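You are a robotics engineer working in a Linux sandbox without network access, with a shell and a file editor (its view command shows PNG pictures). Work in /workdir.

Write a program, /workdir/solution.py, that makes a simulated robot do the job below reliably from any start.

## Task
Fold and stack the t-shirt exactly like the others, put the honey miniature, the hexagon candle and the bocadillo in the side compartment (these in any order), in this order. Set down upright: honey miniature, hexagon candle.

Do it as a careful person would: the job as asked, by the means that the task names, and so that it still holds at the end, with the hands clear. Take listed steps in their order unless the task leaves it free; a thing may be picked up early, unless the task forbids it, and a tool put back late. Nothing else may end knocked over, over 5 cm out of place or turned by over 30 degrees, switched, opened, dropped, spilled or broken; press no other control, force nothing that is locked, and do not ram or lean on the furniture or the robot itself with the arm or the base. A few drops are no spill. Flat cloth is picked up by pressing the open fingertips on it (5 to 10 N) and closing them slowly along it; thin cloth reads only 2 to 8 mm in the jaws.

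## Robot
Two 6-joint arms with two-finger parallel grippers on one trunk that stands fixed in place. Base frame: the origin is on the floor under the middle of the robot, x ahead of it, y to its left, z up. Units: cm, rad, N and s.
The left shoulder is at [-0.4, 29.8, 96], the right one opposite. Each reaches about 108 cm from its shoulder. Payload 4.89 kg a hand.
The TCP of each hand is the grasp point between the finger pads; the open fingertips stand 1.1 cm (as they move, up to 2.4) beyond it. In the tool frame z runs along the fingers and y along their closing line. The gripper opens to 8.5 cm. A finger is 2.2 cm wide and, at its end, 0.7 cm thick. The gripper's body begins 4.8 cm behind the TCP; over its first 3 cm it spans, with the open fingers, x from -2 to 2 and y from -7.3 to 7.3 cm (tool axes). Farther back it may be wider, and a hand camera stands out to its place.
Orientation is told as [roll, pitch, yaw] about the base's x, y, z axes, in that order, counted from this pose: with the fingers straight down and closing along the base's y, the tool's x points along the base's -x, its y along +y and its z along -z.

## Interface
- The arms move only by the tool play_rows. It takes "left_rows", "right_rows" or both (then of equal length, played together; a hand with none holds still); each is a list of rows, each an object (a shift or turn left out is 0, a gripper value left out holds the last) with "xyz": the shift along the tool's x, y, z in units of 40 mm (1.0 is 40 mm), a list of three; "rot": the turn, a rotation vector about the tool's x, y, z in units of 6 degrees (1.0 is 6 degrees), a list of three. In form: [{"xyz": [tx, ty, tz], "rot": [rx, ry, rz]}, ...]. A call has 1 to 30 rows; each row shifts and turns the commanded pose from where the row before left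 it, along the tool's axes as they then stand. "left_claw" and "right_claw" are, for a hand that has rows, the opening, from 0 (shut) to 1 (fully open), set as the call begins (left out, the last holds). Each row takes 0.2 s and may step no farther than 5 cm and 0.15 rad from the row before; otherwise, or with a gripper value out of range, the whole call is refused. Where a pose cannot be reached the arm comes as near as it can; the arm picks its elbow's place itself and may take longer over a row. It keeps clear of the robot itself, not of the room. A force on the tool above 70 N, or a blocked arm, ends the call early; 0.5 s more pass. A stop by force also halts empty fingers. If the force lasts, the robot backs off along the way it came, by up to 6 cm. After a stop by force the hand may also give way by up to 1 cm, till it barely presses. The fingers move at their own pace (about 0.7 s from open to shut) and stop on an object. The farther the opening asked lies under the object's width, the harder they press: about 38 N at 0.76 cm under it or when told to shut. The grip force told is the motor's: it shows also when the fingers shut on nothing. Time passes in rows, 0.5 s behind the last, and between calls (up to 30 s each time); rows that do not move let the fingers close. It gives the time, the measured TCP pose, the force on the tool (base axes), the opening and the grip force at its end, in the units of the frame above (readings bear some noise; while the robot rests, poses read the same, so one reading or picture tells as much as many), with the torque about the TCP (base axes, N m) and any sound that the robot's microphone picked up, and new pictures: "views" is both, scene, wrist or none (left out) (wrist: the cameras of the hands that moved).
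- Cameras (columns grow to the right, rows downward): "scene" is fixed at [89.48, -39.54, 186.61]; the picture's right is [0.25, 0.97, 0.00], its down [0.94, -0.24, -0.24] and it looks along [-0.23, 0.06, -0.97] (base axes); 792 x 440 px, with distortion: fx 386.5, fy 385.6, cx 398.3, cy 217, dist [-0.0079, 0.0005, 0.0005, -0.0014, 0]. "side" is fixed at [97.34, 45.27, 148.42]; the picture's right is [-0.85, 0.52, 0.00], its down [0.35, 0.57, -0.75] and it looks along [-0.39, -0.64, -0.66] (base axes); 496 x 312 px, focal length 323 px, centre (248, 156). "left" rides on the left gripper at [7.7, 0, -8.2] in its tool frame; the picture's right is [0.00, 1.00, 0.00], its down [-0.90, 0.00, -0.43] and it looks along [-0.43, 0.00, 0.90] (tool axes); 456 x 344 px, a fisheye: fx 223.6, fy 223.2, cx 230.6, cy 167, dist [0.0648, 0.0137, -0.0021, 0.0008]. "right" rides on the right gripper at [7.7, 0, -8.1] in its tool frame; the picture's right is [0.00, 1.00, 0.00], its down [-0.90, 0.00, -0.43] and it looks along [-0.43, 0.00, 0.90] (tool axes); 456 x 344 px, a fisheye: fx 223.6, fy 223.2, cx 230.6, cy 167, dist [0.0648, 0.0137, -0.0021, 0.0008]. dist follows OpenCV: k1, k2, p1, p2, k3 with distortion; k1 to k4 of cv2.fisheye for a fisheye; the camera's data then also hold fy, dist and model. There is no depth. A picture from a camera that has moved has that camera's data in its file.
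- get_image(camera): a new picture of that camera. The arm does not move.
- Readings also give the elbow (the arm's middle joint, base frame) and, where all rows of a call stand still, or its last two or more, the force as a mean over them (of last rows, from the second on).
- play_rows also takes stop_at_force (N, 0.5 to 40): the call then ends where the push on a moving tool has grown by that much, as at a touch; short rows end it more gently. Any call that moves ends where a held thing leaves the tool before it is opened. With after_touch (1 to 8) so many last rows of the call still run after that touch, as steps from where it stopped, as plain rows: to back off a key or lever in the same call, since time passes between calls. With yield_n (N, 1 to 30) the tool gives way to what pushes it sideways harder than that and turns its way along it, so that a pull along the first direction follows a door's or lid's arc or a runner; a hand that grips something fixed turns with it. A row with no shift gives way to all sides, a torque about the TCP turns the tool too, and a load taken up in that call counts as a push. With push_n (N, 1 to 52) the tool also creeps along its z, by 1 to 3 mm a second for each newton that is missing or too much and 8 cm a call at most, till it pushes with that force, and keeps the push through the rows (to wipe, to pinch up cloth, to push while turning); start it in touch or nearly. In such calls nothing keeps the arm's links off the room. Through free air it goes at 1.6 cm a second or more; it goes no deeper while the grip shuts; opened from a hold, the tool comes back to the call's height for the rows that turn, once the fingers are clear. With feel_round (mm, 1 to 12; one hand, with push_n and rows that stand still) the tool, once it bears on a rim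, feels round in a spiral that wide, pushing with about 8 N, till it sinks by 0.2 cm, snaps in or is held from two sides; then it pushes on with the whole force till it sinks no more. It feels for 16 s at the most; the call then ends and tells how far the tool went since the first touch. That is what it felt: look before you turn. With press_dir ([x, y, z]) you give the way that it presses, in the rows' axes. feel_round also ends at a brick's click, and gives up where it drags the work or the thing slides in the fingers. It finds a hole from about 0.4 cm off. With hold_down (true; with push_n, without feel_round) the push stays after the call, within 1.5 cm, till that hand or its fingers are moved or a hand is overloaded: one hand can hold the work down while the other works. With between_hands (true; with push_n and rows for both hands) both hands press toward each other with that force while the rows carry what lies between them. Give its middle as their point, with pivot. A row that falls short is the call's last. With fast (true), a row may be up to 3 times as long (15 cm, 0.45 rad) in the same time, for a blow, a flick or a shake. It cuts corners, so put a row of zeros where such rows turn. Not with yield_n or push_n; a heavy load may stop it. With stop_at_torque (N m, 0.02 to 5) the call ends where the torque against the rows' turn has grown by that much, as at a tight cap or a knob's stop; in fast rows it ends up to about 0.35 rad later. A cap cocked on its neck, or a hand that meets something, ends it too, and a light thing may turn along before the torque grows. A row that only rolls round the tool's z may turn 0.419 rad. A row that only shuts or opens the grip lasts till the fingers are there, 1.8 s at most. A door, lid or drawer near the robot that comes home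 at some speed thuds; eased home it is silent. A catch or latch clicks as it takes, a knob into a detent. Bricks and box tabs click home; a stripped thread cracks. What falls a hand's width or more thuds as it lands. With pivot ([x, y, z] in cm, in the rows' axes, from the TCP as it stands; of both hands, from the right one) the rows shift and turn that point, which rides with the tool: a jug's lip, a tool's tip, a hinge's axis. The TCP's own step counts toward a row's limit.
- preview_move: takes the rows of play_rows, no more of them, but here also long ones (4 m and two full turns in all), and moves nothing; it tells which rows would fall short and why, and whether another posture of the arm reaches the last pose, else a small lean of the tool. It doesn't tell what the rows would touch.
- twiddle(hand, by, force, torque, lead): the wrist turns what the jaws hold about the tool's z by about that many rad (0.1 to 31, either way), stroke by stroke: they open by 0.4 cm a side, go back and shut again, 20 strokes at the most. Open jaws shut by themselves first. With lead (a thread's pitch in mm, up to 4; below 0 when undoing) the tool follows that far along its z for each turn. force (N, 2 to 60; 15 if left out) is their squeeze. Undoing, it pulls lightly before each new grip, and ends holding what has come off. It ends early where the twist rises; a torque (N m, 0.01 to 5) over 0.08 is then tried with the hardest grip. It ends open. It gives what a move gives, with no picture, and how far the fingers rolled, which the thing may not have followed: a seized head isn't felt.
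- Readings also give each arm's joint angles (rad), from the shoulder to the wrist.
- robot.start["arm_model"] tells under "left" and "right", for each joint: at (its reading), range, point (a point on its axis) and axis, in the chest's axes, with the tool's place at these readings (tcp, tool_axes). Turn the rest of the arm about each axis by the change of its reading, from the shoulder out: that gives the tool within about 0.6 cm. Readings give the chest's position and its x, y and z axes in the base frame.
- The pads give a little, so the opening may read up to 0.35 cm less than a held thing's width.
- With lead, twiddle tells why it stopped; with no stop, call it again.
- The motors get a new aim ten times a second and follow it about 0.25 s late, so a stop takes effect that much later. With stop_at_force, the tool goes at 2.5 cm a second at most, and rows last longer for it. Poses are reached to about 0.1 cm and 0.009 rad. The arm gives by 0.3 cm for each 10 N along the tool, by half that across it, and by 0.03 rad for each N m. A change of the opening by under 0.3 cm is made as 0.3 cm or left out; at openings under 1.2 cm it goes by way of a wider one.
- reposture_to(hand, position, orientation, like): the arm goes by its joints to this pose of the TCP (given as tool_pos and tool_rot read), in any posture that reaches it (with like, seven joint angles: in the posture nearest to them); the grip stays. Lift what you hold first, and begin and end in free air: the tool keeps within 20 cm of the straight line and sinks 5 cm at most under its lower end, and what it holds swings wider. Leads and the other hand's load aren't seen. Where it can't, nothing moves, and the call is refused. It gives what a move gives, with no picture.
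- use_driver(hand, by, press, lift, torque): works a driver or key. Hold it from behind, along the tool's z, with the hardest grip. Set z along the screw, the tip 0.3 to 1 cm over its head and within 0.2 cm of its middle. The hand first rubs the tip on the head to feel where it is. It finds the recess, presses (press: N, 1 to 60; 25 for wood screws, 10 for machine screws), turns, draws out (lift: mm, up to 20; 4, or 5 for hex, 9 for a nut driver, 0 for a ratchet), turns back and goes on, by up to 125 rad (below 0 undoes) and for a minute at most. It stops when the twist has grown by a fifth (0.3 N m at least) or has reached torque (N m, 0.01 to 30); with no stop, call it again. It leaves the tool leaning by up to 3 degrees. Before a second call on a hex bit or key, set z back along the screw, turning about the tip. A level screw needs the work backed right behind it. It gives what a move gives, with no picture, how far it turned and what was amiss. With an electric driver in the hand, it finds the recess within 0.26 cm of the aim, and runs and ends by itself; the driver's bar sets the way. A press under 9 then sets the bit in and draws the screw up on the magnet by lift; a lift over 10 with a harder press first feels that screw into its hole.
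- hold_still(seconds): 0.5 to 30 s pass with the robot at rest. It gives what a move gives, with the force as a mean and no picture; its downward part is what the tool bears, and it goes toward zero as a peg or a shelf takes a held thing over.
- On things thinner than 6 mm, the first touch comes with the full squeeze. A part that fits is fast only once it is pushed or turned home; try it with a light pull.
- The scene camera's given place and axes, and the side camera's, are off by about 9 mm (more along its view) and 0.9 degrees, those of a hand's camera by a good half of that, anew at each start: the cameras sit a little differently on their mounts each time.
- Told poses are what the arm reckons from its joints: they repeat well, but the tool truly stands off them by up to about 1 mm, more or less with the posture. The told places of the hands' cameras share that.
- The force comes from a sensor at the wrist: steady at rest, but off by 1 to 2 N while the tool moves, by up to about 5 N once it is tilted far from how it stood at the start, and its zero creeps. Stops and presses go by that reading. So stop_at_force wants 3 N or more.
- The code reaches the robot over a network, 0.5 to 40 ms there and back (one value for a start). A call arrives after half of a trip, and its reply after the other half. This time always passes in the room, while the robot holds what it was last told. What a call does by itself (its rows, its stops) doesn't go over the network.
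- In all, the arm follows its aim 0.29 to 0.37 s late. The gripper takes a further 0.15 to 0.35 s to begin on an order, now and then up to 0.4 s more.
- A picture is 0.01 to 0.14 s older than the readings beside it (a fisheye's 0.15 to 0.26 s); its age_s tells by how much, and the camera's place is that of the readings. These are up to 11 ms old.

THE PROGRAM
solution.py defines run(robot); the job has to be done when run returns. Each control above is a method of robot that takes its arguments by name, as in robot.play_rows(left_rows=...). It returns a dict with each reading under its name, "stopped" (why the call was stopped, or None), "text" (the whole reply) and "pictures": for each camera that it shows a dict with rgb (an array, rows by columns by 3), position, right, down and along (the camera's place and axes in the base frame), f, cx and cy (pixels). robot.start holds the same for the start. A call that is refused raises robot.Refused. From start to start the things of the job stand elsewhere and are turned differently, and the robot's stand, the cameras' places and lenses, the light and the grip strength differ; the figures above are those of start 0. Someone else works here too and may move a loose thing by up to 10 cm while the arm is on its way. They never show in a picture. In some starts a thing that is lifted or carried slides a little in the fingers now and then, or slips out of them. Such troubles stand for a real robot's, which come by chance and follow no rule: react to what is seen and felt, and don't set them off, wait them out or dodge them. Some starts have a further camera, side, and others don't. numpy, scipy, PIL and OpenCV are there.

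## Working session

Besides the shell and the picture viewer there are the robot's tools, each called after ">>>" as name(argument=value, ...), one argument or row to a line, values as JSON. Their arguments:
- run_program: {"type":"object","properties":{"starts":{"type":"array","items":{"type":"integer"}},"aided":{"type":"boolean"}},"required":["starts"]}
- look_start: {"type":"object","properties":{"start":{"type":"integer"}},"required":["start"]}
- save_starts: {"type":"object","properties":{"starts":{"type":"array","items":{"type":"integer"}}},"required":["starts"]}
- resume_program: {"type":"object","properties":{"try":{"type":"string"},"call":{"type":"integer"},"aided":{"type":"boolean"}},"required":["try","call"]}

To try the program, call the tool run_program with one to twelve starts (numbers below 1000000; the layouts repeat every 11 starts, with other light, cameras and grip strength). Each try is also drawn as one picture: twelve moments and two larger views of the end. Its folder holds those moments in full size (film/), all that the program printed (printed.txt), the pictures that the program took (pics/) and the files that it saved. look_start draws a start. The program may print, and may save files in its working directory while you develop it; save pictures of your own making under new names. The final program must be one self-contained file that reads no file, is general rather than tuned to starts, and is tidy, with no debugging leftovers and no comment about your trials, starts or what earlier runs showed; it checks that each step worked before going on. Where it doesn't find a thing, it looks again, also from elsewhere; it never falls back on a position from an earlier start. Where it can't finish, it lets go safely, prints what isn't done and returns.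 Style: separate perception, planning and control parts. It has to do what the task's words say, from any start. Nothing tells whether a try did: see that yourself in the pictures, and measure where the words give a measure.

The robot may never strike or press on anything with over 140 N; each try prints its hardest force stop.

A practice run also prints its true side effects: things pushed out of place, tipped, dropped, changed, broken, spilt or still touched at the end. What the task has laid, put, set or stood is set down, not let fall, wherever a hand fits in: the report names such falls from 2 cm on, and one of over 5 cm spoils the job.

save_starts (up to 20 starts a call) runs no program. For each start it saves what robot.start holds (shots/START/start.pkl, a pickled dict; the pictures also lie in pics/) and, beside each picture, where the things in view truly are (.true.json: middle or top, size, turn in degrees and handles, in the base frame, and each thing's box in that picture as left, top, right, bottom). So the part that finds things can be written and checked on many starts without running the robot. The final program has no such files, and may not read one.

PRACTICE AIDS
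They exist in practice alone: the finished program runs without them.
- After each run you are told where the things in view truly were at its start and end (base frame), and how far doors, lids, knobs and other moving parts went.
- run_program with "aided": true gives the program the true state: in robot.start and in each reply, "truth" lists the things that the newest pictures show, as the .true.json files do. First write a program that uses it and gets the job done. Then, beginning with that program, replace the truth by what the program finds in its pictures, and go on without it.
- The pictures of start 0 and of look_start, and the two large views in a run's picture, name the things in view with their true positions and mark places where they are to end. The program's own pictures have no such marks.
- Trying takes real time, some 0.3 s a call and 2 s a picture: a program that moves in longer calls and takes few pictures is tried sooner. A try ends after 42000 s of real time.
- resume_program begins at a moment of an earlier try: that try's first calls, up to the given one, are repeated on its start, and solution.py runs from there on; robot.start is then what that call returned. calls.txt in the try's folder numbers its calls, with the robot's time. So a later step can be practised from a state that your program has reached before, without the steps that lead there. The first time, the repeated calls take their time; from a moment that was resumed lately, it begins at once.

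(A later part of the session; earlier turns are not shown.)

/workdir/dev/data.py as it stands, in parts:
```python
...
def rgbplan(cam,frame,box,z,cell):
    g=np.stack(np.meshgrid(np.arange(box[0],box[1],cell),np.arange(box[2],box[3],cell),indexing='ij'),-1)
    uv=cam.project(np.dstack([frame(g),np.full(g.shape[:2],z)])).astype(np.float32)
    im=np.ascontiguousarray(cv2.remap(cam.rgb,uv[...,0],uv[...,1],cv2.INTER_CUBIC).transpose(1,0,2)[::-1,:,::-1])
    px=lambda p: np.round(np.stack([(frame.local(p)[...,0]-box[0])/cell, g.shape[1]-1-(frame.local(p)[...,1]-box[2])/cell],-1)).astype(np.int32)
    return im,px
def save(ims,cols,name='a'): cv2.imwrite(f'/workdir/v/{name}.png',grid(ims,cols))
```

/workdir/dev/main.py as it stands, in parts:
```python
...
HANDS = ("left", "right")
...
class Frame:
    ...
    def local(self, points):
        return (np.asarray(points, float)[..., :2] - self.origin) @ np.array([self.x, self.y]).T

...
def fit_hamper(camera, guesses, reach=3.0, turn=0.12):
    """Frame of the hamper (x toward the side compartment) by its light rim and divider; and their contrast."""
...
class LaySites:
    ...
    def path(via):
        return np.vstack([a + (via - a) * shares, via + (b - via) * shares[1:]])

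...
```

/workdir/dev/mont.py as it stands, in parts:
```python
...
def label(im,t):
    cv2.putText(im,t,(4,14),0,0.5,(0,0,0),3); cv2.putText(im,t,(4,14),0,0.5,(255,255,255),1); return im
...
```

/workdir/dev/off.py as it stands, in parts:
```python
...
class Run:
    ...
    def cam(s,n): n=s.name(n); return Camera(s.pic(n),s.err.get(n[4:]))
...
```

>>> run_program(
  starts=[8800,8801,8802,8803,8804,8805,8806,8807,8808,8809,8810,8811],
  aided=false,
)

```text
start 8800: the program ran to its end; ended at 349 s after 205 calls; force stops 0; side effects: none; picture: runs/037_start8800/film.png
truly, at the start (base frame, cm): yellow t-shirt middle [86.6, -64.5, 77.7], its own corners (two of the hem, then the upper outer ends) [[89.2, -62.2, 74.7], [85.8, -63.0, 74.6], [76.6, -61.2, 74.6], [94.3, -71.1, 75.0]], the middle of its top edge [84.5, -68.8, 74.7], 20% lying open; honey miniature middle [53.6, -21.0, 78.1], turned -67.0 degrees; side compartment top [58.3, 8.3, 75.1], turned 142.0 degrees; hexagon candle middle [56.5, -27.7, 77.8], turned -67.0 degrees; bocadillo middle [59.6, -34.9, 76.6], turned -67.0 degrees; folded yellow t-shirt middle [72.1, -2.6, 78.2], turned 142.0 degrees; gift hamper middle [68.3, 0.3, 76.3], turned 142.0 degrees; folded yellow t-shirt middle [72.2, -3.3, 76.1], turned 141.0 degrees; gift board middle [56.7, -28.1, 74.9], turned -67.0 degrees
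truly, at the end (base frame, cm): yellow t-shirt middle [72.9, -1.4, 80.5], its own corners (two of the hem, then the upper outer ends) [[69.1, -6.9, 80.3], [65.6, -7.3, 79.4], [71.1, -5.3, 81.0], [67.6, -0.1, 79.4]], the middle of its top edge [66.8, -11.1, 79.4], 29% lying open; honey miniature middle [63.1, 14.9, 77.9], turned 49.0 degrees; side compartment top [58.3, 8.4, 75.1], turned 142.0 degrees; hexagon candle middle [53.1, 1.6, 77.6], turned -68.0 degrees; bocadillo middle [58.2, 7.9, 76.4], turned 51.0 degrees
Setback with a gift: stopped in row 5 (right hand): the held thing left the tool; the commanded pose is now the measured one
Done.

start 8801: the program ran to its end; ended at 383 s after 214 calls; force stops 0; side effects: none; picture: runs/037_start8801/film.png
truly, at the start (base frame, cm): yellow t-shirt middle [95.2, -68.1, 77.7], its own corners (two of the hem, then the upper outer ends) [[97.3, -65.3, 74.7], [94.1, -66.7, 74.6], [84.8, -66.6, 74.6], [103.9, -73.1, 75.0]], the middle of its top edge [93.8, -72.6, 74.7], 19% lying open; honey miniature middle [57.5, -40.2, 78.1], turned 137.0 degrees; side compartment top [54.6, 1.3, 75.1], turned 120.0 degrees; hexagon candle middle [52.1, -35.3, 77.8], turned 137.0 degrees; bocadillo middle [46.3, -29.9, 76.6], turned 137.0 degrees; folded yellow t-shirt middle [63.5, -13.9, 78.2], turned 121.0 degrees; gift hamper middle [61.1, -9.7, 76.3], turned 120.0 degrees; folded yellow t-shirt middle [63.2, -13.7, 76.1], turned 120.0 degrees; gift board middle [51.8, -34.9, 74.9], turned 137.0 degrees
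truly, at the end (base frame, cm): yellow t-shirt middle [64.8, -12.4, 80.5], its own corners (two of the hem, then the upper outer ends) [[60.1, -14.0, 79.8], [53.6, -13.0, 79.5], [63.9, -15.2, 80.1], [58.0, -11.0, 79.3]], the middle of its top edge [55.5, -18.2, 79.4], 28% lying open; honey miniature middle [47.1, -3.1, 77.9], turned 133.0 degrees; side compartment top [54.7, 1.6, 75.1], turned 122.0 degrees; hexagon candle middle [54.4, 1.5, 77.6], turned -148.0 degrees; bocadillo middle [61.4, 6.1, 76.4], turned -147.0 degrees
Setback with the shirt: the hands do not hold the ends of its diagonal
Done.

start 8802: the program ran to its end; ended at 336 s after 192 calls; force stops 0; side effects: none; picture: runs/037_start8802/film.png
truly, at the start (base frame, cm): yellow t-shirt middle [77.2, -4.7, 77.7], its own corners (two of the hem, then the upper outer ends) [[80.7, -4.3, 74.7], [77.5, -3.0, 74.6], [71.2, 3.8, 74.6], [79.7, -14.6, 75.0]], the middle of its top edge [73.0, -6.9, 74.7], 19% lying open; honey miniature middle [73.7, 45.1, 78.1], turned 86.0 degrees; side compartment top [97.6, 70.1, 75.1], turned 86.0 degrees; hexagon candle middle [74.2, 52.4, 77.8], turned 86.0 degrees; bocadillo middle [74.7, 60.3, 76.6], turned 86.0 degrees; gift board middle [74.2, 52.9, 74.9], turned 86.0 degrees
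truly, at the end (base frame, cm): yellow t-shirt middle [97.9, 54.1, 80.6], its own corners (two of the hem, then the upper outer ends) [[92.3, 55.3, 79.8], [89.3, 57.7, 79.4], [94.4, 52.9, 80.4], [95.0, 59.9, 79.3]], the middle of its top edge [86.6, 54.7, 79.4], 28% lying open; honey miniature middle [88.4, 70.8, 77.9], turned 12.0 degrees; side compartment top [97.2, 70.0, 75.1], turned 86.0 degrees; hexagon candle middle [105.9, 69.5, 77.6], turned -5.0 degrees; bocadillo middle [96.7, 70.5, 76.4], turned -1.0 degrees
Done.

start 8803: the program ran to its end; ended at 311 s after 182 calls; force stops 0; side effects: none; picture: runs/037_start8803/film.png
truly, at the start (base frame, cm): yellow t-shirt middle [82.4, -68.8, 77.7], its own corners (two of the hem, then the upper outer ends) [[85.0, -66.4, 74.7], [81.6, -67.3, 74.6], [72.4, -65.7, 74.6], [90.3, -75.2, 75.0]], the middle of its top edge [80.4, -73.1, 74.7], 19% lying open; honey miniature middle [43.4, -29.7, 78.1], turned -45.0 degrees; side compartment top [46.5, 2.8, 75.1], turned 146.0 degrees; hexagon candle middle [48.6, -34.9, 77.8], turned -45.0 degrees; bocadillo middle [54.2, -40.4, 76.6], turned -45.0 degrees; folded yellow t-shirt middle [61.0, -7.1, 78.2], turned 146.0 degrees; folded yellow t-shirt middle [61.2, -7.8, 76.1], turned 145.0 degrees; gift hamper middle [57.0, -4.4, 76.3], turned 146.0 degrees; gift board middle [49.0, -35.2, 74.9], turned -45.0 degrees
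truly, at the end (base frame, cm): yellow t-shirt middle [61.6, -6.3, 80.4], its own corners (two of the hem, then the upper outer ends) [[57.5, -10.8, 79.8], [52.5, -11.2, 79.4], [60.8, -9.0, 80.1], [55.0, -7.4, 79.3]], the middle of its top edge [56.3, -16.5, 79.4], 29% lying open; honey miniature middle [51.0, 9.3, 77.9], turned 56.0 degrees; side compartment top [46.5, 2.8, 75.1], turned 146.0 degrees; hexagon candle middle [46.4, 3.0, 77.6], turned 55.0 degrees; bocadillo middle [41.6, -4.1, 76.4], turned 55.0 degrees
Setback with the shirt: the hands do not hold the ends of its diagonal
Done.

start 8804: the program ran to its end; ended at 282 s after 170 calls; force stops 0; side effects: none; picture: runs/037_start8804/film.png
truly, at the start (base frame, cm): yellow t-shirt middle [90.0, -82.6, 77.7], its own corners (two of the hem, then the upper outer ends) [[92.7, -80.4, 74.7], [89.2, -81.1, 74.6], [80.2, -78.8, 74.6], [97.3, -89.6, 75.0]], the middle of its top edge [87.6, -86.8, 74.7], 19% lying open; honey miniature middle [51.3, -40.7, 78.1], turned 156.0 degrees; side compartment top [44.4, -5.0, 75.1], turned 142.0 degrees; hexagon candle middle [44.6, -37.7, 77.8], turned 156.0 degrees; bocadillo middle [37.4, -34.5, 76.6], turned 156.0 degrees; gift board middle [44.2, -37.5, 74.9], turned 156.0 degrees; folded yellow t-shirt middle [58.4, -15.7, 78.2], turned 143.0 degrees; gift hamper middle [54.5, -12.8, 76.3], turned 142.0 degrees; folded yellow t-shirt middle [58.5, -16.5, 76.1], turned 142.0 degrees
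truly, at the end (base frame, cm): yellow t-shirt middle [59.1, -14.8, 80.5], its own corners (two of the hem, then the upper outer ends) [[56.6, -21.3, 79.7], [51.4, -20.3, 79.4], [57.7, -19.1, 80.3], [54.2, -14.4, 79.3]], the middle of its top edge [52.9, -24.4, 79.4], 29% lying open; honey miniature middle [39.2, -11.5, 77.9], turned 137.0 degrees; side compartment top [44.4, -5.0, 75.1], turned 142.0 degrees; hexagon candle middle [44.3, -4.9, 77.6], turned -128.0 degrees; bocadillo middle [49.4, 1.5, 76.4], turned -128.0 degrees
Done.

start 8805: the program ran to its end; ended at 288 s after 169 calls; force stops 0; side effects: none; picture: runs/037_start8805/film.png
truly, at the start (base frame, cm): yellow t-shirt middle [91.8, -69.5, 77.7], its own corners (two of the hem, then the upper outer ends) [[94.5, -67.2, 74.7], [91.0, -67.9, 74.6], [82.0, -65.8, 74.6], [99.3, -76.3, 75.0]], the middle of its top edge [89.6, -73.7, 74.7], 19% lying open; honey miniature middle [49.8, -36.2, 78.1], turned 140.0 degrees; side compartment top [47.2, -3.6, 75.1], turned 150.0 degrees; hexagon candle middle [44.2, -31.5, 77.8], turned 140.0 degrees; bocadillo middle [38.1, -26.4, 76.6], turned 140.0 degrees; folded yellow t-shirt middle [62.5, -12.3, 78.2], turned 150.0 degrees; gift hamper middle [58.3, -10.0, 76.3], turned 150.0 degrees; folded yellow t-shirt middle [62.6, -12.9, 76.1], turned 150.0 degrees; gift board middle [43.8, -31.2, 74.9], turned 140.0 degrees
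truly, at the end (base frame, cm): yellow t-shirt middle [63.4, -10.3, 80.5], its own corners (two of the hem, then the upper outer ends) [[59.4, -14.5, 80.4], [57.1, -16.8, 79.4], [61.4, -13.1, 80.1], [57.2, -11.7, 79.3]], the middle of its top edge [58.1, -20.9, 79.4], 28% lying open; honey miniature middle [43.0, -10.7, 77.9], turned 140.0 degrees; side compartment top [47.2, -3.6, 75.1], turned 150.0 degrees; hexagon candle middle [47.1, -3.5, 77.6], turned -120.0 degrees; bocadillo middle [51.2, 3.6, 76.4], turned -120.0 degrees
Done.

start 8806: the program ran to its end; ended at 287 s after 171 calls; force stops 0; side effects: none; picture: runs/037_start8806/film.png
truly, at the start (base frame, cm): yellow t-shirt middle [95.2, -59.1, 77.7], its own corners (two of the hem, then the upper outer ends) [[98.2, -57.3, 74.7], [94.7, -57.5, 74.6], [86.1, -54.0, 74.6], [101.6, -67.0, 75.0]], the middle of its top edge [92.4, -62.9, 74.7], 19% lying open; honey miniature middle [54.6, -25.8, 78.1], turned 144.0 degrees; side compartment top [54.7, 8.9, 75.1], turned 125.0 degrees; hexagon candle middle [48.7, -21.5, 77.8], turned 144.0 degrees; bocadillo middle [42.4, -16.8, 76.6], turned 144.0 degrees; folded yellow t-shirt middle [64.8, -5.5, 78.2], turned 125.0 degrees; folded yellow t-shirt middle [64.2, -5.2, 76.1], turned 124.0 degrees; gift hamper middle [62.0, -1.6, 76.3], turned 125.0 degrees; gift board middle [48.3, -21.2, 74.9], turned 144.0 degrees
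truly, at the end (base frame, cm): yellow t-shirt middle [65.1, -4.6, 80.5], its own corners (two of the hem, then the upper outer ends) [[58.5, -8.5, 79.8], [55.3, -6.9, 79.4], [63.6, -2.7, 79.7], [58.8, -3.5, 79.3]], the middle of its top edge [57.0, -11.7, 79.4], 27% lying open; honey miniature middle [47.7, 4.1, 77.9], turned 148.0 degrees; side compartment top [54.7, 8.9, 75.1], turned 125.0 degrees; hexagon candle middle [54.7, 9.0, 77.6], turned -146.0 degrees; bocadillo middle [61.4, 13.7, 76.4], turned -145.0 degrees
Done.

start 8807: the program ran to its end; ended at 325 s after 189 calls; force stops 0; side effects: none; picture: runs/037_start8807/film.png
truly, at the start (base frame, cm): yellow t-shirt middle [91.1, -76.5, 77.7], its own corners (two of the hem, then the upper outer ends) [[93.5, -74.0, 74.7], [90.2, -75.1, 74.6], [81.0, -74.0, 74.6], [99.3, -82.4, 75.0]], the middle of its top edge [89.4, -81.0, 74.7], 19% lying open; honey miniature middle [43.2, -30.6, 78.1], turned -46.0 degrees; side compartment top [60.2, -2.5, 75.1], turned 113.0 degrees; hexagon candle middle [48.3, -35.8, 77.8], turned -46.0 degrees; bocadillo middle [53.8, -41.4, 76.6], turned -46.0 degrees; folded yellow t-shirt middle [67.1, -18.8, 78.2], turned 113.0 degrees; gift hamper middle [65.2, -14.4, 76.3], turned 113.0 degrees; folded yellow t-shirt middle [67.1, -19.0, 76.1], turned 112.0 degrees; gift board middle [48.6, -36.2, 74.9], turned -46.0 degrees
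truly, at the end (base frame, cm): yellow t-shirt middle [66.5, -19.0, 80.5], its own corners (two of the hem, then the upper outer ends) [[60.1, -18.8, 79.9], [55.4, -17.7, 79.4], [64.8, -20.1, 80.1], [61.1, -15.7, 79.3]], the middle of its top edge [56.5, -23.9, 79.3], 27% lying open; honey miniature middle [67.9, 0.7, 77.9], turned 22.0 degrees; side compartment top [60.2, -2.5, 75.1], turned 113.0 degrees; hexagon candle middle [60.1, -2.6, 77.6], turned 22.0 degrees; bocadillo middle [52.5, -5.6, 76.4], turned 22.0 degrees
Done.

start 8808: the program ran to its end; ended at 281 s after 168 calls; force stops 0; side effects: none; picture: runs/037_start8808/film.png
truly, at the start (base frame, cm): yellow t-shirt middle [88.8, -81.0, 77.7], its own corners (two of the hem, then the upper outer ends) [[89.8, -77.6, 74.7], [87.3, -80.1, 74.6], [78.6, -83.3, 74.6], [98.8, -82.4, 75.0]], the middle of its top edge [89.3, -85.7, 74.7], 19% lying open; honey miniature middle [38.6, -35.8, 78.1], turned 117.0 degrees; side compartment top [56.9, -7.0, 75.1], turned 124.0 degrees; hexagon candle middle [35.3, -29.3, 77.8], turned 117.0 degrees; bocadillo middle [31.7, -22.3, 76.6], turned 117.0 degrees; gift hamper middle [64.0, -17.7, 76.3], turned 124.0 degrees; folded yellow t-shirt middle [66.7, -21.7, 78.2], turned 124.0 degrees
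truly, at the end (base frame, cm): yellow t-shirt middle [67.1, -21.2, 80.4], its own corners (two of the hem, then the upper outer ends) [[61.2, -25.3, 79.7], [56.2, -22.0, 79.4], [64.1, -21.9, 79.8], [61.6, -19.3, 79.3]], the middle of its top edge [58.3, -28.5, 79.4], 28% lying open; honey miniature middle [49.8, -11.6, 77.9], turned 121.0 degrees; side compartment top [56.9, -7.0, 75.1], turned 124.0 degrees; hexagon candle middle [56.7, -7.2, 77.6], turned -146.0 degrees; bocadillo middle [63.8, -2.4, 76.4], turned 34.0 degrees
Done.

start 8809: the program ran to its end; ended at 325 s after 188 calls; force stops 0; side effects: none; picture: runs/037_start8809/film.png
truly, at the start (base frame, cm): yellow t-shirt middle [86.3, -62.8, 77.7], its own corners (two of the hem, then the upper outer ends) [[89.0, -60.5, 74.7], [85.6, -61.2, 74.6], [76.5, -59.2, 74.6], [93.9, -69.5, 75.0]], the middle of its top edge [84.1, -67.0, 74.7], 20% lying open; honey miniature middle [59.5, -38.9, 78.1], turned 135.0 degrees; side compartment top [52.8, -1.6, 75.1], turned 141.0 degrees; hexagon candle middle [54.3, -33.8, 77.8], turned 135.0 degrees; bocadillo middle [48.7, -28.3, 76.6], turned 135.0 degrees; folded yellow t-shirt middle [66.5, -12.7, 78.2], turned 141.0 degrees; gift hamper middle [62.7, -9.7, 76.3], turned 141.0 degrees; folded yellow t-shirt middle [66.5, -13.4, 76.1], turned 140.0 degrees; gift board middle [53.9, -33.5, 74.9], turned 135.0 degrees
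truly, at the end (base frame, cm): yellow t-shirt middle [66.5, -12.2, 80.5], its own corners (two of the hem, then the upper outer ends) [[62.2, -19.4, 79.4], [58.1, -15.4, 79.4], [63.7, -12.5, 79.7], [61.0, -10.5, 79.3]], the middle of its top edge [60.4, -21.2, 79.7], 28% lying open; honey miniature middle [47.3, -8.1, 77.9], turned 141.0 degrees; side compartment top [52.7, -1.5, 75.1], turned 141.0 degrees; hexagon candle middle [52.6, -1.6, 77.6], turned -130.0 degrees; bocadillo middle [57.7, 4.9, 76.4], turned -129.0 degrees
Done.

start 8810: the program ran to its end; ended at 375 s after 214 calls; force stops 0; side effects: none; picture: runs/037_start8810/film.png
truly, at the start (base frame, cm): yellow t-shirt middle [96.4, -67.9, 77.7], its own corners (two of the hem, then the upper outer ends) [[99.4, -66.0, 74.7], [95.9, -66.2, 74.6], [87.3, -62.8, 74.6], [102.9, -75.6, 75.0]], the middle of its top edge [93.6, -71.7, 74.7], 20% lying open; honey miniature middle [45.2, -28.2, 78.1], turned -14.0 degrees; side compartment top [66.3, 3.9, 75.1], turned 129.0 degrees; hexagon candle middle [52.3, -29.9, 77.8], turned -14.0 degrees; bocadillo middle [60.0, -31.8, 76.6], turned -14.0 degrees; gift board middle [52.8, -30.1, 74.9], turned -14.0 degrees
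truly, at the end (base frame, cm): yellow t-shirt middle [77.1, -9.3, 80.6], its own corners (two of the hem, then the upper outer ends) [[71.3, -13.8, 80.6], [68.0, -10.1, 79.4], [77.0, -12.4, 80.5], [71.4, -8.4, 79.4]], the middle of its top edge [68.8, -17.1, 79.4], 28% lying open; honey miniature middle [72.9, 8.6, 77.9], turned 35.0 degrees; side compartment top [66.1, 3.7, 75.1], turned 128.0 degrees; hexagon candle middle [63.3, 1.8, 77.6], turned 26.0 degrees; bocadillo middle [59.5, -1.1, 76.4], turned 34.0 degrees
Setback with a gift: stopped in row 7 (right hand): the held thing left the tool; the commanded pose is now the measured one
Done.

start 8811: the program ran to its end; ended at 320 s after 188 calls; force stops 0; side effects: none; picture: runs/037_start8811/film.png
truly, at the start (base frame, cm): yellow t-shirt middle [86.6, -64.5, 77.7], its own corners (two of the hem, then the upper outer ends) [[89.2, -62.2, 74.7], [85.8, -63.0, 74.6], [76.7, -61.2, 74.6], [94.3, -71.0, 75.0]], the middle of its top edge [84.5, -68.8, 74.7], 20% lying open; honey miniature middle [53.6, -21.0, 78.1], turned -67.0 degrees; side compartment top [58.3, 8.3, 75.1], turned 142.0 degrees; hexagon candle middle [56.5, -27.7, 77.8], turned -67.0 degrees; bocadillo middle [59.6, -34.9, 76.6], turned -67.0 degrees; folded yellow t-shirt middle [72.1, -2.6, 78.2], turned 142.0 degrees; gift hamper middle [68.3, 0.4, 76.3], turned 142.0 degrees; folded yellow t-shirt middle [72.2, -3.3, 76.1], turned 141.0 degrees; gift board middle [56.7, -28.1, 74.9], turned -67.0 degrees
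truly, at the end (base frame, cm): yellow t-shirt middle [72.9, -1.4, 80.5], its own corners (two of the hem, then the upper outer ends) [[68.6, -8.4, 80.2], [66.1, -6.8, 79.4], [71.4, -2.3, 79.8], [67.1, -2.0, 79.3]], the middle of its top edge [67.0, -10.0, 79.4], 28% lying open; honey miniature middle [63.5, 14.9, 77.9], turned -115.0 degrees; side compartment top [58.5, 8.3, 75.1], turned 142.0 degrees; hexagon candle middle [58.2, 7.9, 77.6], turned 52.0 degrees; bocadillo middle [53.2, 1.3, 76.4], turned 52.0 degrees
Done.
```

```bash
cd /workdir/dev; cat folds.py; python folds.py 037 8800 8801 8802 8803 8804 8805 8806 8807 8808 8809 8810 8811; ls /workdir/runs/037_start8810 /workdir/runs/037_start8810/film; cmp main.py ../solution.py && echo same
```

```text
"""final folds of a self-contained run: python folds.py run starts..."""
from off import *
import sys
ims=[]
for s in sys.argv[2:]:
    r=Run(sys.argv[1],s); found=[]
    for n in r.names[::-1]:
        c=r.cam(n)
        if n[4:] in HANDS and 116<c.position[2]<128:
            h,k=fit_hamper(c,[r.hamper],3,.1)
            if k>.045: found.append((n,c,h)); break
    if not found: print(s,'none'); continue
    n,c,h=found[0]; pile=h.moved(*r.hamper.local(r.pile.origin),wrap(r.pile.angle-r.hamper.angle)); top=r.logo[2]+.5
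    view=PlanView(c,pile,(-16,16,-17,17),top+1.5,.1); b=view.blobs(view.opened(cloth_mask(view),.3),200)[0]; g=view.grid[b]
    lg=logo_point(c,pile(LOGO_AT),top+2.5)
    print(s,n,'x',np.array([g[:,0].min(),g[:,0].max()]),'y',np.array([g[:,1].min(),g[:,1].max()]),'size',np.ptp(g,axis=0),'logo',None if lg is None else pile.local(lg)-LOGO_AT)
    im,px=rgbplan(c,pile,(-15,15,-16,16),top+1.5,.095); cv2.polylines(im,[px(pile(PILE_BOX))],True,(255,0,0)); ims.append(label(im,str(s)))
save(ims,4)
8800 240_left x [-9.7 10.7] y [-12.1  11.3] size [20.4 23.4] logo [-0.76  1.32]
8801 249_left x [-9.3 10.6] y [-11.9  11.7] size [19.9 23.6] logo [-0.15  1.54]
8802 226_left x [-7.2 11.6] y [-12.7  12. ] size [18.8 24.7] logo [1.26 1.23]
8803 211_right x [-9.8 10. ] y [-11.5  12.3] size [19.8 23.8] logo [-0.84  1.2 ]
8804 198_right x [-10.  10.] y [-11.8  11.7] size [20.  23.5] logo [-0.3   1.31]
8805 197_right x [-10.3   9.5] y [-12.9  11.3] size [19.8 24.2] logo [-0.84  0.57]
8806 199_right x [-9.4  9.7] y [-11.8  11.9] size [19.1 23.7] logo [-1.09  1.36]
8807 222_left x [-9.7 10.4] y [-9.8 13.2] size [20.1 23. ] logo [-1.15  2.46]
8808 195_right x [-10.1   9.8] y [-11.9  12. ] size [19.9 23.9] logo [-0.58  1.29]
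8809 221_left x [-9.9 10.4] y [-10.2  11.8] size [20.3 22. ] logo [-0.98  1.7 ]
8810 248_left x [-9.1 10.9] y [-11.5  12.2] size [20.  23.7] logo [-0.72  1.41]
8811 220_left x [-9.6 10.4] y [-11.7  11. ] size [20.  22.7] logo [-0.55  1.27]
/workdir/runs/037_start8810:
calls.txt
film
film.png
off.pkl
pics
printed.txt
solution.py

/workdir/runs/037_start8810/film:
00_0s.png
01_23s.png
02_42s.png
03_65s.png
04_88s.png
05_119s.png
06_144s.png
07_179s.png
08_212s.png
09_266s.png
10_314s.png
11_375s.png
same
```

View /workdir/v/a.png

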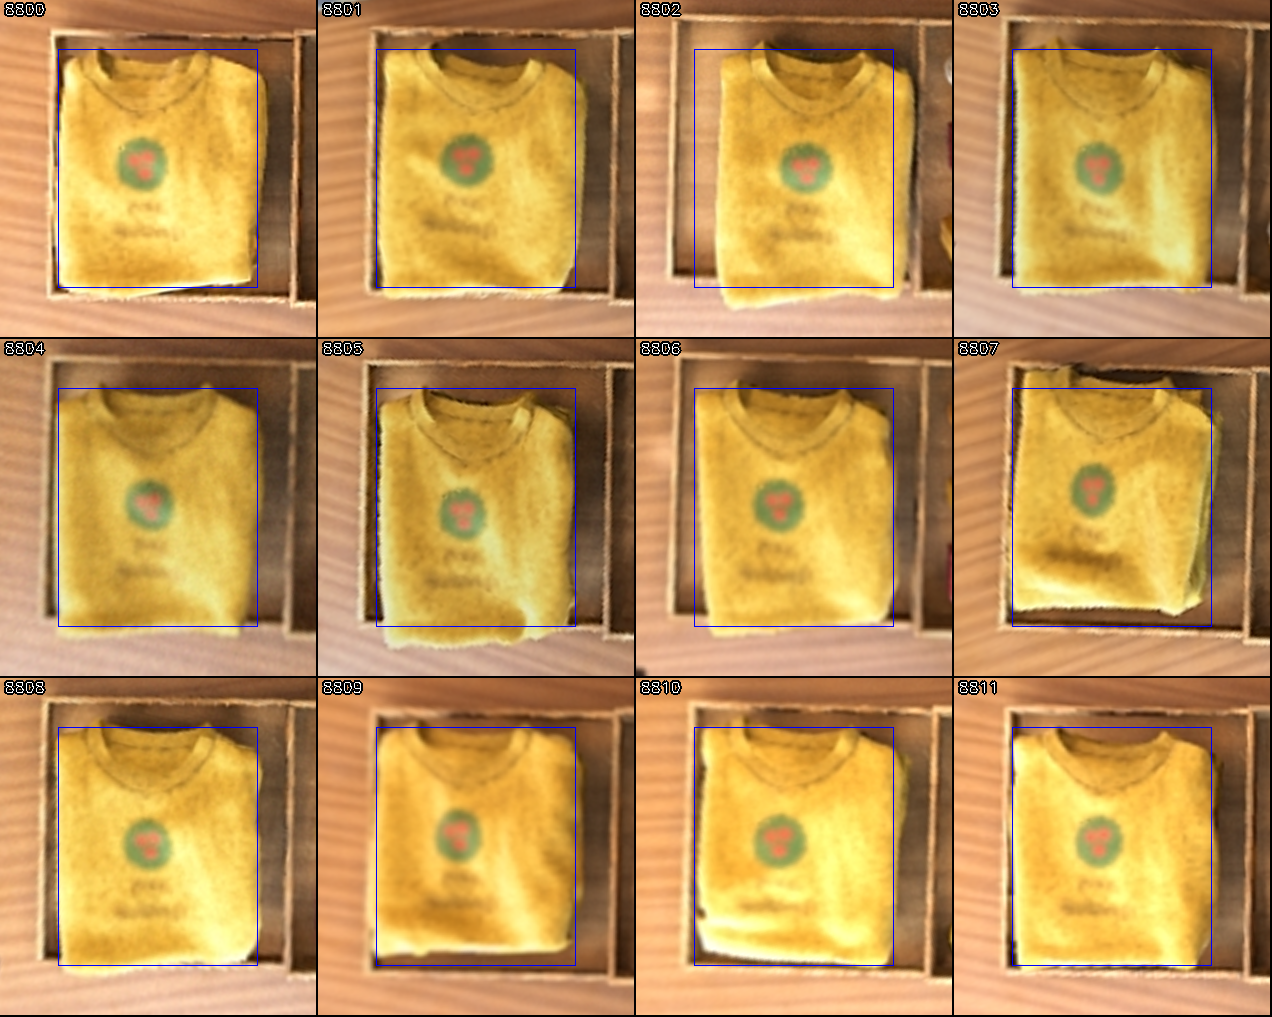

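```bash
cd /workdir/dev; cat > /tmp/gifts.py <<'E'
import sys; sys.path.insert(0,'/workdir/dev')
from off import *
ims=[]
for s in sys.argv[2:]:
    r=Run(sys.argv[1],s); best=None
    for n in r.names[::-1]:
        c=r.cam(n)
        if n[4:] in HANDS:
            h,k=fit_hamper(c,[r.hamper],3,.1)
            if k>.03: best=(n,c,h); break
    print(s, best[0] if best else None, r.names[-4:], None if not best else best[1].position.round(1))
E
python /tmp/gifts.py 037 8800 8801 8802 8803 8804 8805 8806 8807 8808 8809 8810 8811; tail -n 45 /workdir/runs/037_start8810/calls.txt | cut -c1-160
```

```text
8800 240_left ['215_right', '225_right', '228_right', '240_left'] [ 54.7   9.5 123.5]
8801 249_left ['225_right', '235_right', '237_right', '249_left'] [ 49.3   1.4 122.8]
8802 226_left ['200_left', '211_left', '213_left', '226_left'] [ 79.9  54.1 121.3]
8803 214_right ['199_right', '201_right', '211_right', '214_right'] [ 39.4  -6.9 104.5]
8804 200_right ['186_right', '188_right', '198_right', '200_right'] [ 37.1 -13.2 103.4]
8805 200_right ['185_right', '187_right', '197_right', '200_right'] [ 41.  -12.7 104.2]
8806 202_right ['187_right', '189_right', '199_right', '202_right'] [ 46.1   1.8 103. ]
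8807 222_left ['198_right', '208_right', '210_right', '222_left'] [ 53.1  -3.3 123.2]
8808 197_right ['183_right', '185_right', '195_right', '197_right'] [ 47.4 -13.6 104. ]
8809 221_left ['196_right', '207_right', '209_right', '221_left'] [ 51.1   0.5 122. ]
8810 248_left ['224_right', '227_right', '236_left', '248_left'] [ 60.8   2.9 122.4]
8811 220_left ['196_right', '206_right', '208_right', '220_left'] [ 55.3   8.8 121.8]
170 282.5 s play_rows
171 287.5 s play_rows
172 289.6 s play_rows
173 293.7 s play_rows
174 295.7 s play_rows
175 297.0 s play_rows
176 298.2 s play_rows
177 300.3 s play_rows
178 300.3 s get_image
179 304.9 s play_rows
180 304.9 s get_image
181 307.8 s play_rows
182 307.8 s get_image
183 309.4 s play_rows
184 314.5 s play_rows
185 316.4 s play_rows
186 320.2 s play_rows
187 322.1 s play_rows
188 323.3 s play_rows
189 324.6 s play_rows
190 326.7 s play_rows
191 326.7 s get_image
192 331.6 s play_rows
193 331.6 s get_image
194 334.4 s play_rows
195 337.2 s play_rows
196 339.7 s play_rows
197 340.8 s play_rows
198 343.1 s play_rows
199 344.2 s play_rows
200 345.5 s play_rows
201 347.7 s play_rows
202 347.8 s get_image
203 351.4 s play_rows
204 353.1 s play_rows
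205 355.4 s play_rows
206 356.4 s play_rows
207 359.1 s play_rows
208 360.6 s play_rows
209 364.2 s play_rows
210 365.5 s play_rows
211 366.7 s play_rows
212 369.0 s play_rows
213 369.0 s get_image
214 374.7 s play_rows
```

View /workdir/runs/037_start8810/film.png

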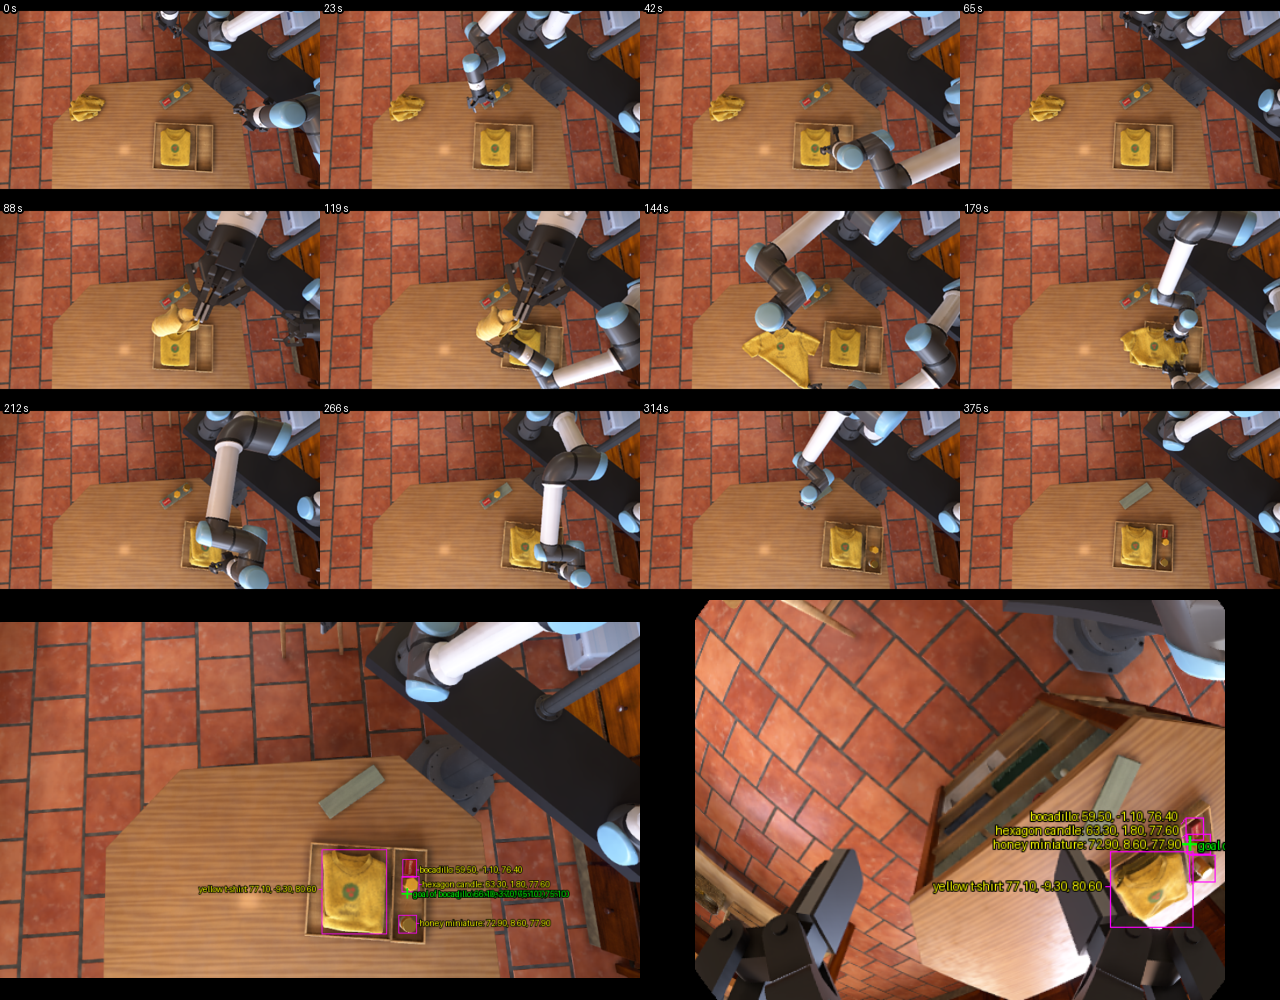

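View /workdir/runs/037_start8800/film.png

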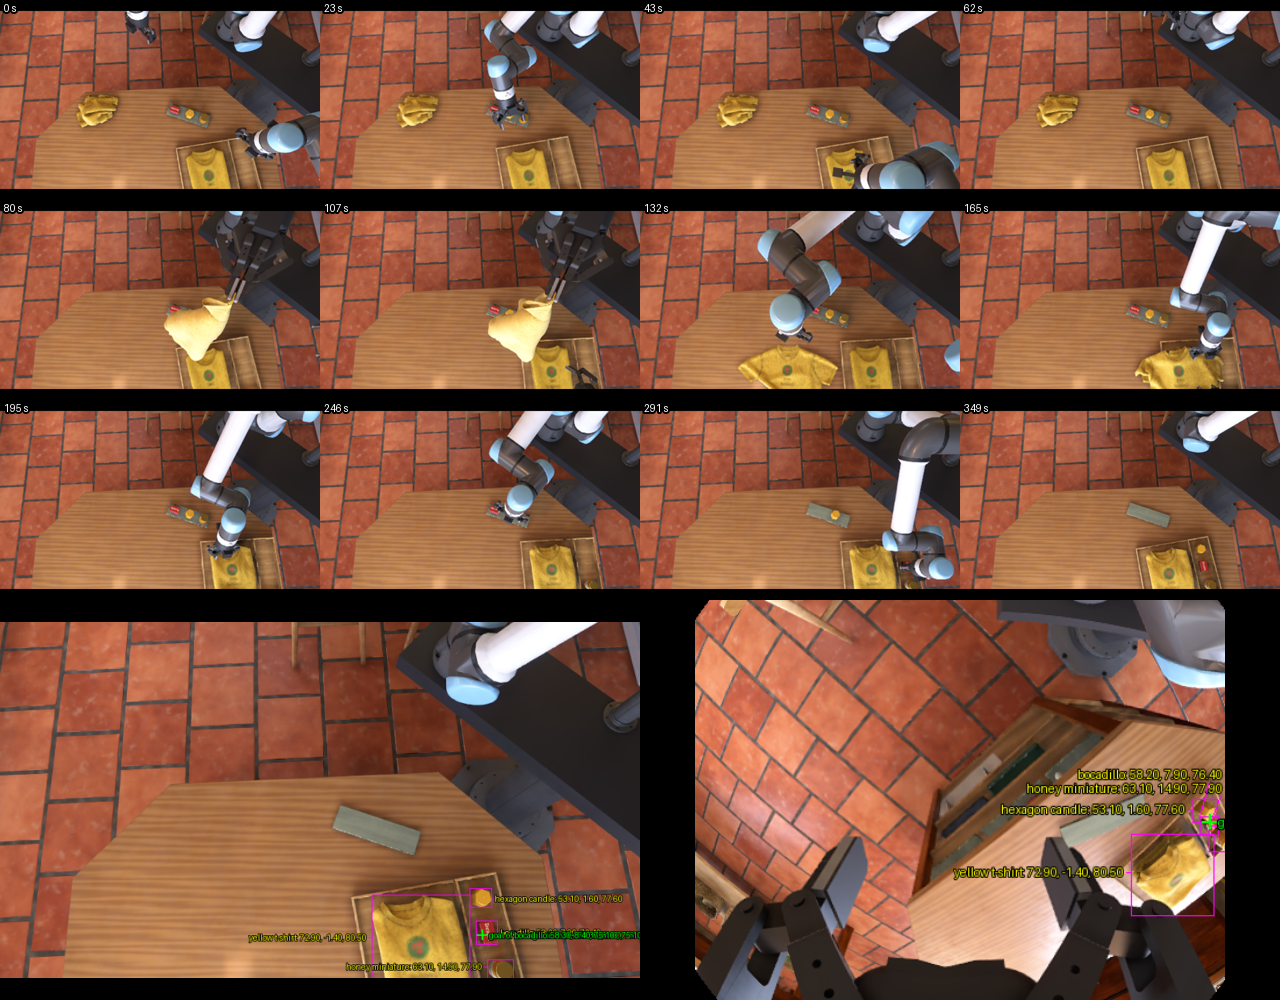

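```bash
cd /workdir/dev; cat > /tmp/gifts.py <<'E'
import sys; sys.path.insert(0,'/workdir/dev')
from off import *
import cv2
ends={8800:(58.3,8.4),8801:(54.7,1.6),8802:(97.2,70.0),8803:(46.5,2.8),8804:(44.4,-5),8805:(47.2,-3.6),8806:(54.7,8.9),8807:(60.2,-2.5),8808:(56.9,-7),8809:(52.7,-1.5),8810:(66.1,3.7),8811:(58.5,8.3)}
ims=[]
for s,p in ends.items():
    r=Run('037',str(s)); n=[n for n in r.names if n[4:] in HANDS][-1]; c=r.cam(n)
    h,k=fit_hamper(c,[r.hamper],3,.1)
    x,y=h.local(np.array(p))
    im,px=rgbplan(c,h,(x-8,x+8,y-16,y+16),79,.075)
    ims.append(label(im,str(s)))
save(ims,6)
E
python /tmp/gifts.py; cp /workdir/v/a.png /workdir/v/gifts037.png; for s in 8800 8810; do echo == $s; cat /workdir/runs/037_start$s/printed.txt; ls /workdir/runs/037_start$s/pics | grep png | tail -n 16 | tr '\n' ' '; echo; done
```

```text
== 8800
Setback with a gift: stopped in row 5 (right hand): the held thing left the tool; the commanded pose is now the measured one
Done.
166_right.png 176_right.png 178_right.png 181_right.png 190_right.png 192_right.png 194_right.png 196_right.png 198_right.png 201_right.png 211_right.png 213_right.png 215_right.png 225_right.png 228_right.png 240_left.png 
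== 8810
Setback with a gift: stopped in row 7 (right hand): the held thing left the tool; the commanded pose is now the measured one
Done.
167_right.png 176_right.png 178_right.png 180_right.png 183_right.png 185_right.png 195_right.png 197_right.png 200_right.png 210_right.png 212_right.png 214_right.png 224_right.png 227_right.png 236_left.png 248_left.png 
```

View /workdir/v/gifts037.png

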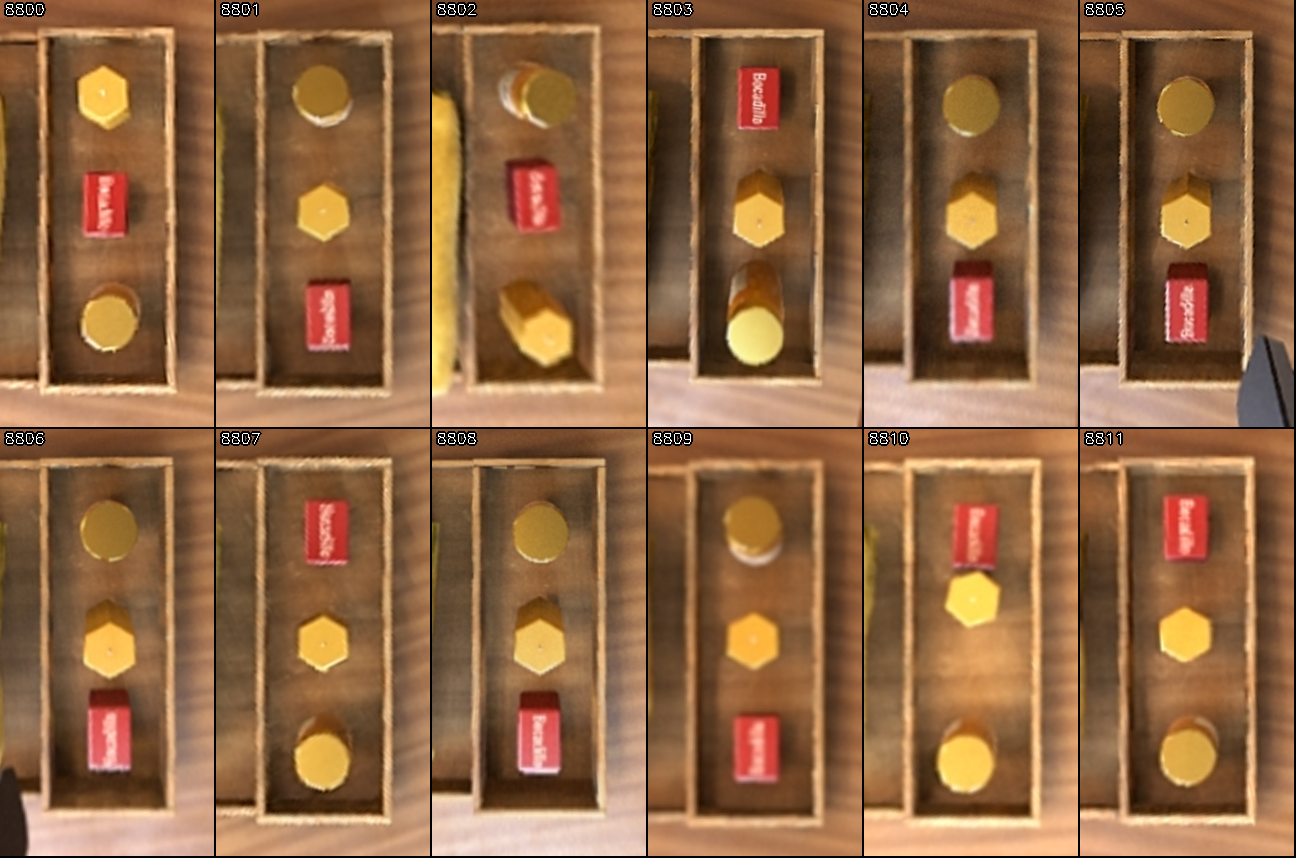

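```bash
cd /workdir/dev; cat > /tmp/sl.py <<'E'
import sys; sys.path.insert(0,'/workdir/dev')
from off import *
import cv2
from PIL import Image
ims=[]
for s,ns in (('8800',['181_right','190_right','192_right','194_right','196_right','198_right','201_right','211_right']),('8810',['185_right','195_right','197_right','200_right','210_right','212_right','224_right','227_right'])):
    r=Run('037',s)
    for n in ns:
        im=np.array(Image.open(f'/workdir/runs/037_start{s}/pics/{n}.png').convert('RGB'))
        im=cv2.resize(im,None,fx=.72,fy=.72,interpolation=cv2.INTER_AREA)
        print(s,n,r.cam(n).position.round(1))
        ims.append(label(im,s+' '+n))
save(ims,4)
E
python /tmp/sl.py; cp /workdir/v/a.png /workdir/v/slips037.png; sed -n 148,185p /workdir/runs/037_start8800/calls.txt | tr '\n' ';'; echo; sed -n 150,182p /workdir/runs/037_start8810/calls.txt | tr '\n' ';'; echo; grep -n -i "start [0-9]\|trial\|debug\|earlier run\|TODO\|truth\|imwrite\|pickle\|open(" /workdir/solution.py; grep -n "^import\|^from" /workdir/solution.py; cmp /workdir/solution.py /workdir/runs/037_start8800/solution.py && echo "solution.py is the one that ran"
```

```text
8800 181_right [ 53.5 -28.  104. ]
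8800 190_right [ 48.1  -3.1 122.9]
8800 192_right [ 54.5  20.2 103.8]
8800 194_right [ 47.4 -33.2 116.9]
8800 196_right [ 53.7 -23.8 116.9]
8800 198_right [ 56.9 -39.4 116.8]
8800 201_right [ 56.8 -35.1 103.8]
8800 211_right [ 48.1  -3.1 122.8]
8810 185_right [ 42.4 -23.2 102.7]
8810 195_right [ 50.6  -2.8 121.7]
8810 197_right [ 59.8  20.2 102.3]
8810 200_right [ 49.8 -30.5 102.7]
8810 210_right [ 50.5  -2.5 121.8]
8810 212_right [ 53.3  16.1 102.7]
8810 224_right [ 50.5  -2.7 121.7]
8810 227_right [ 46.6  11.2 102.8]
148 242.6 s play_rows;149 242.6 s get_image;150 245.5 s play_rows;151 245.5 s get_image;152 247.8 s play_rows;153 252.8 s play_rows;154 254.9 s play_rows;155 256.5 s play_rows;156 257.9 s play_rows;157 259.2 s play_rows;158 261.4 s play_rows;159 261.4 s get_image;160 265.8 s play_rows;161 265.8 s get_image;162 268.9 s play_rows;163 268.9 s get_image;164 270.7 s play_rows;165 270.7 s get_image;166 272.6 s play_rows;167 272.6 s get_image;168 274.7 s play_rows;169 274.7 s get_image;170 276.8 s play_rows;171 281.8 s play_rows;172 283.6 s play_rows;173 288.7 s play_rows;174 290.7 s play_rows;175 291.9 s play_rows;176 293.1 s play_rows;177 295.1 s play_rows;178 295.1 s get_image;179 299.4 s play_rows;180 299.4 s get_image;181 302.0 s play_rows;182 302.0 s get_image;183 303.9 s play_rows;184 308.9 s play_rows;185 310.9 s play_rows;
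150 247.4 s get_image;151 249.2 s play_rows;152 249.3 s get_image;153 251.1 s play_rows;154 251.2 s get_image;155 253.5 s play_rows;156 253.6 s get_image;157 255.3 s play_rows;158 260.4 s play_rows;159 262.2 s play_rows;160 266.3 s play_rows;161 268.3 s play_rows;162 269.8 s play_rows;163 271.1 s play_rows;164 273.1 s play_rows;165 273.1 s get_image;166 277.6 s play_rows;167 277.6 s get_image;168 280.7 s play_rows;169 280.8 s get_image;170 282.5 s play_rows;171 287.5 s play_rows;172 289.6 s play_rows;173 293.7 s play_rows;174 295.7 s play_rows;175 297.0 s play_rows;176 298.2 s play_rows;177 300.3 s play_rows;178 300.3 s get_image;179 304.9 s play_rows;180 304.9 s get_image;181 307.8 s play_rows;182 307.8 s get_image;
325:        trials = best + np.stack(np.meshgrid(*ranges), -1).reshape(-1, 3)
326:        costs = cost(trials)
327:        best = trials[costs.argmin()]
774:def seen_from(trials, points):
776:    offsets = np.asarray(points)[None] - trials[:, None, :2]
777:    cos, sin = np.cos(trials[:, 2:]), np.sin(trials[:, 2:])
793:        trials = placements(np.arange(25, 105.0), np.arange(-80, 60.0), np.arange(180, 269, 4))
794:        cost = 0.3 * (trials[:, 2] - np.radians(135)) ** 2
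798:            radii = radius(hand, placed(np.array([shoulder, hold, begin]), trials))
800:        trials, cost = trials[cost < 3], cost[cost < 3]
802:            cost += crowding(-outside(table, placed(lying(points), trials)) - margin)
804:            cost += crowding(outside(self.SWEEP, seen_from(trials, gifts)) - 4.2)
806:        self.trials, self.cost = trials[best], cost[best]
807:        self.points = placed(lying(self.SHOULDERS + self.NECK + self.CHEST), self.trials)
813:        x, y, turn = self.trials[cost.argmin()]
847:    trials = placements(np.arange(45, 100, 2.5), np.arange(-30, 40, 2.5), np.arange(185, 236, 10))
848:    cost = crowding(pile_margin(trials), -outside(table, trials[:, None, :2]) - 11)
849:    cost += 0.03 * np.maximum(outside(table, placed(HAMPER_BOX, trials)), 0).sum(1)
850:    cost += 0.7 + np.linalg.norm(trials[:, :2] - here[:2], axis=1) / 150 + np.abs(wrap(trials[:, 2] - here[2])) / 4
852:        cost += crowding(outside(HAMPER_BOX, seen_from(trials, gifts)) - 5.5)
854:    options += [(cost[i], Frame(trials[i, :2], trials[i, 2] + np.pi / 2)) for i in np.argsort(cost)[:500]]
10:from collections import namedtuple
11:from itertools import cycle, product
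13:import cv2
14:import numpy as np
15:from scipy import ndimage
16:from scipy.optimize import least_squares
17:from scipy.spatial.transform import Rotation
solution.py is the one that ran
```

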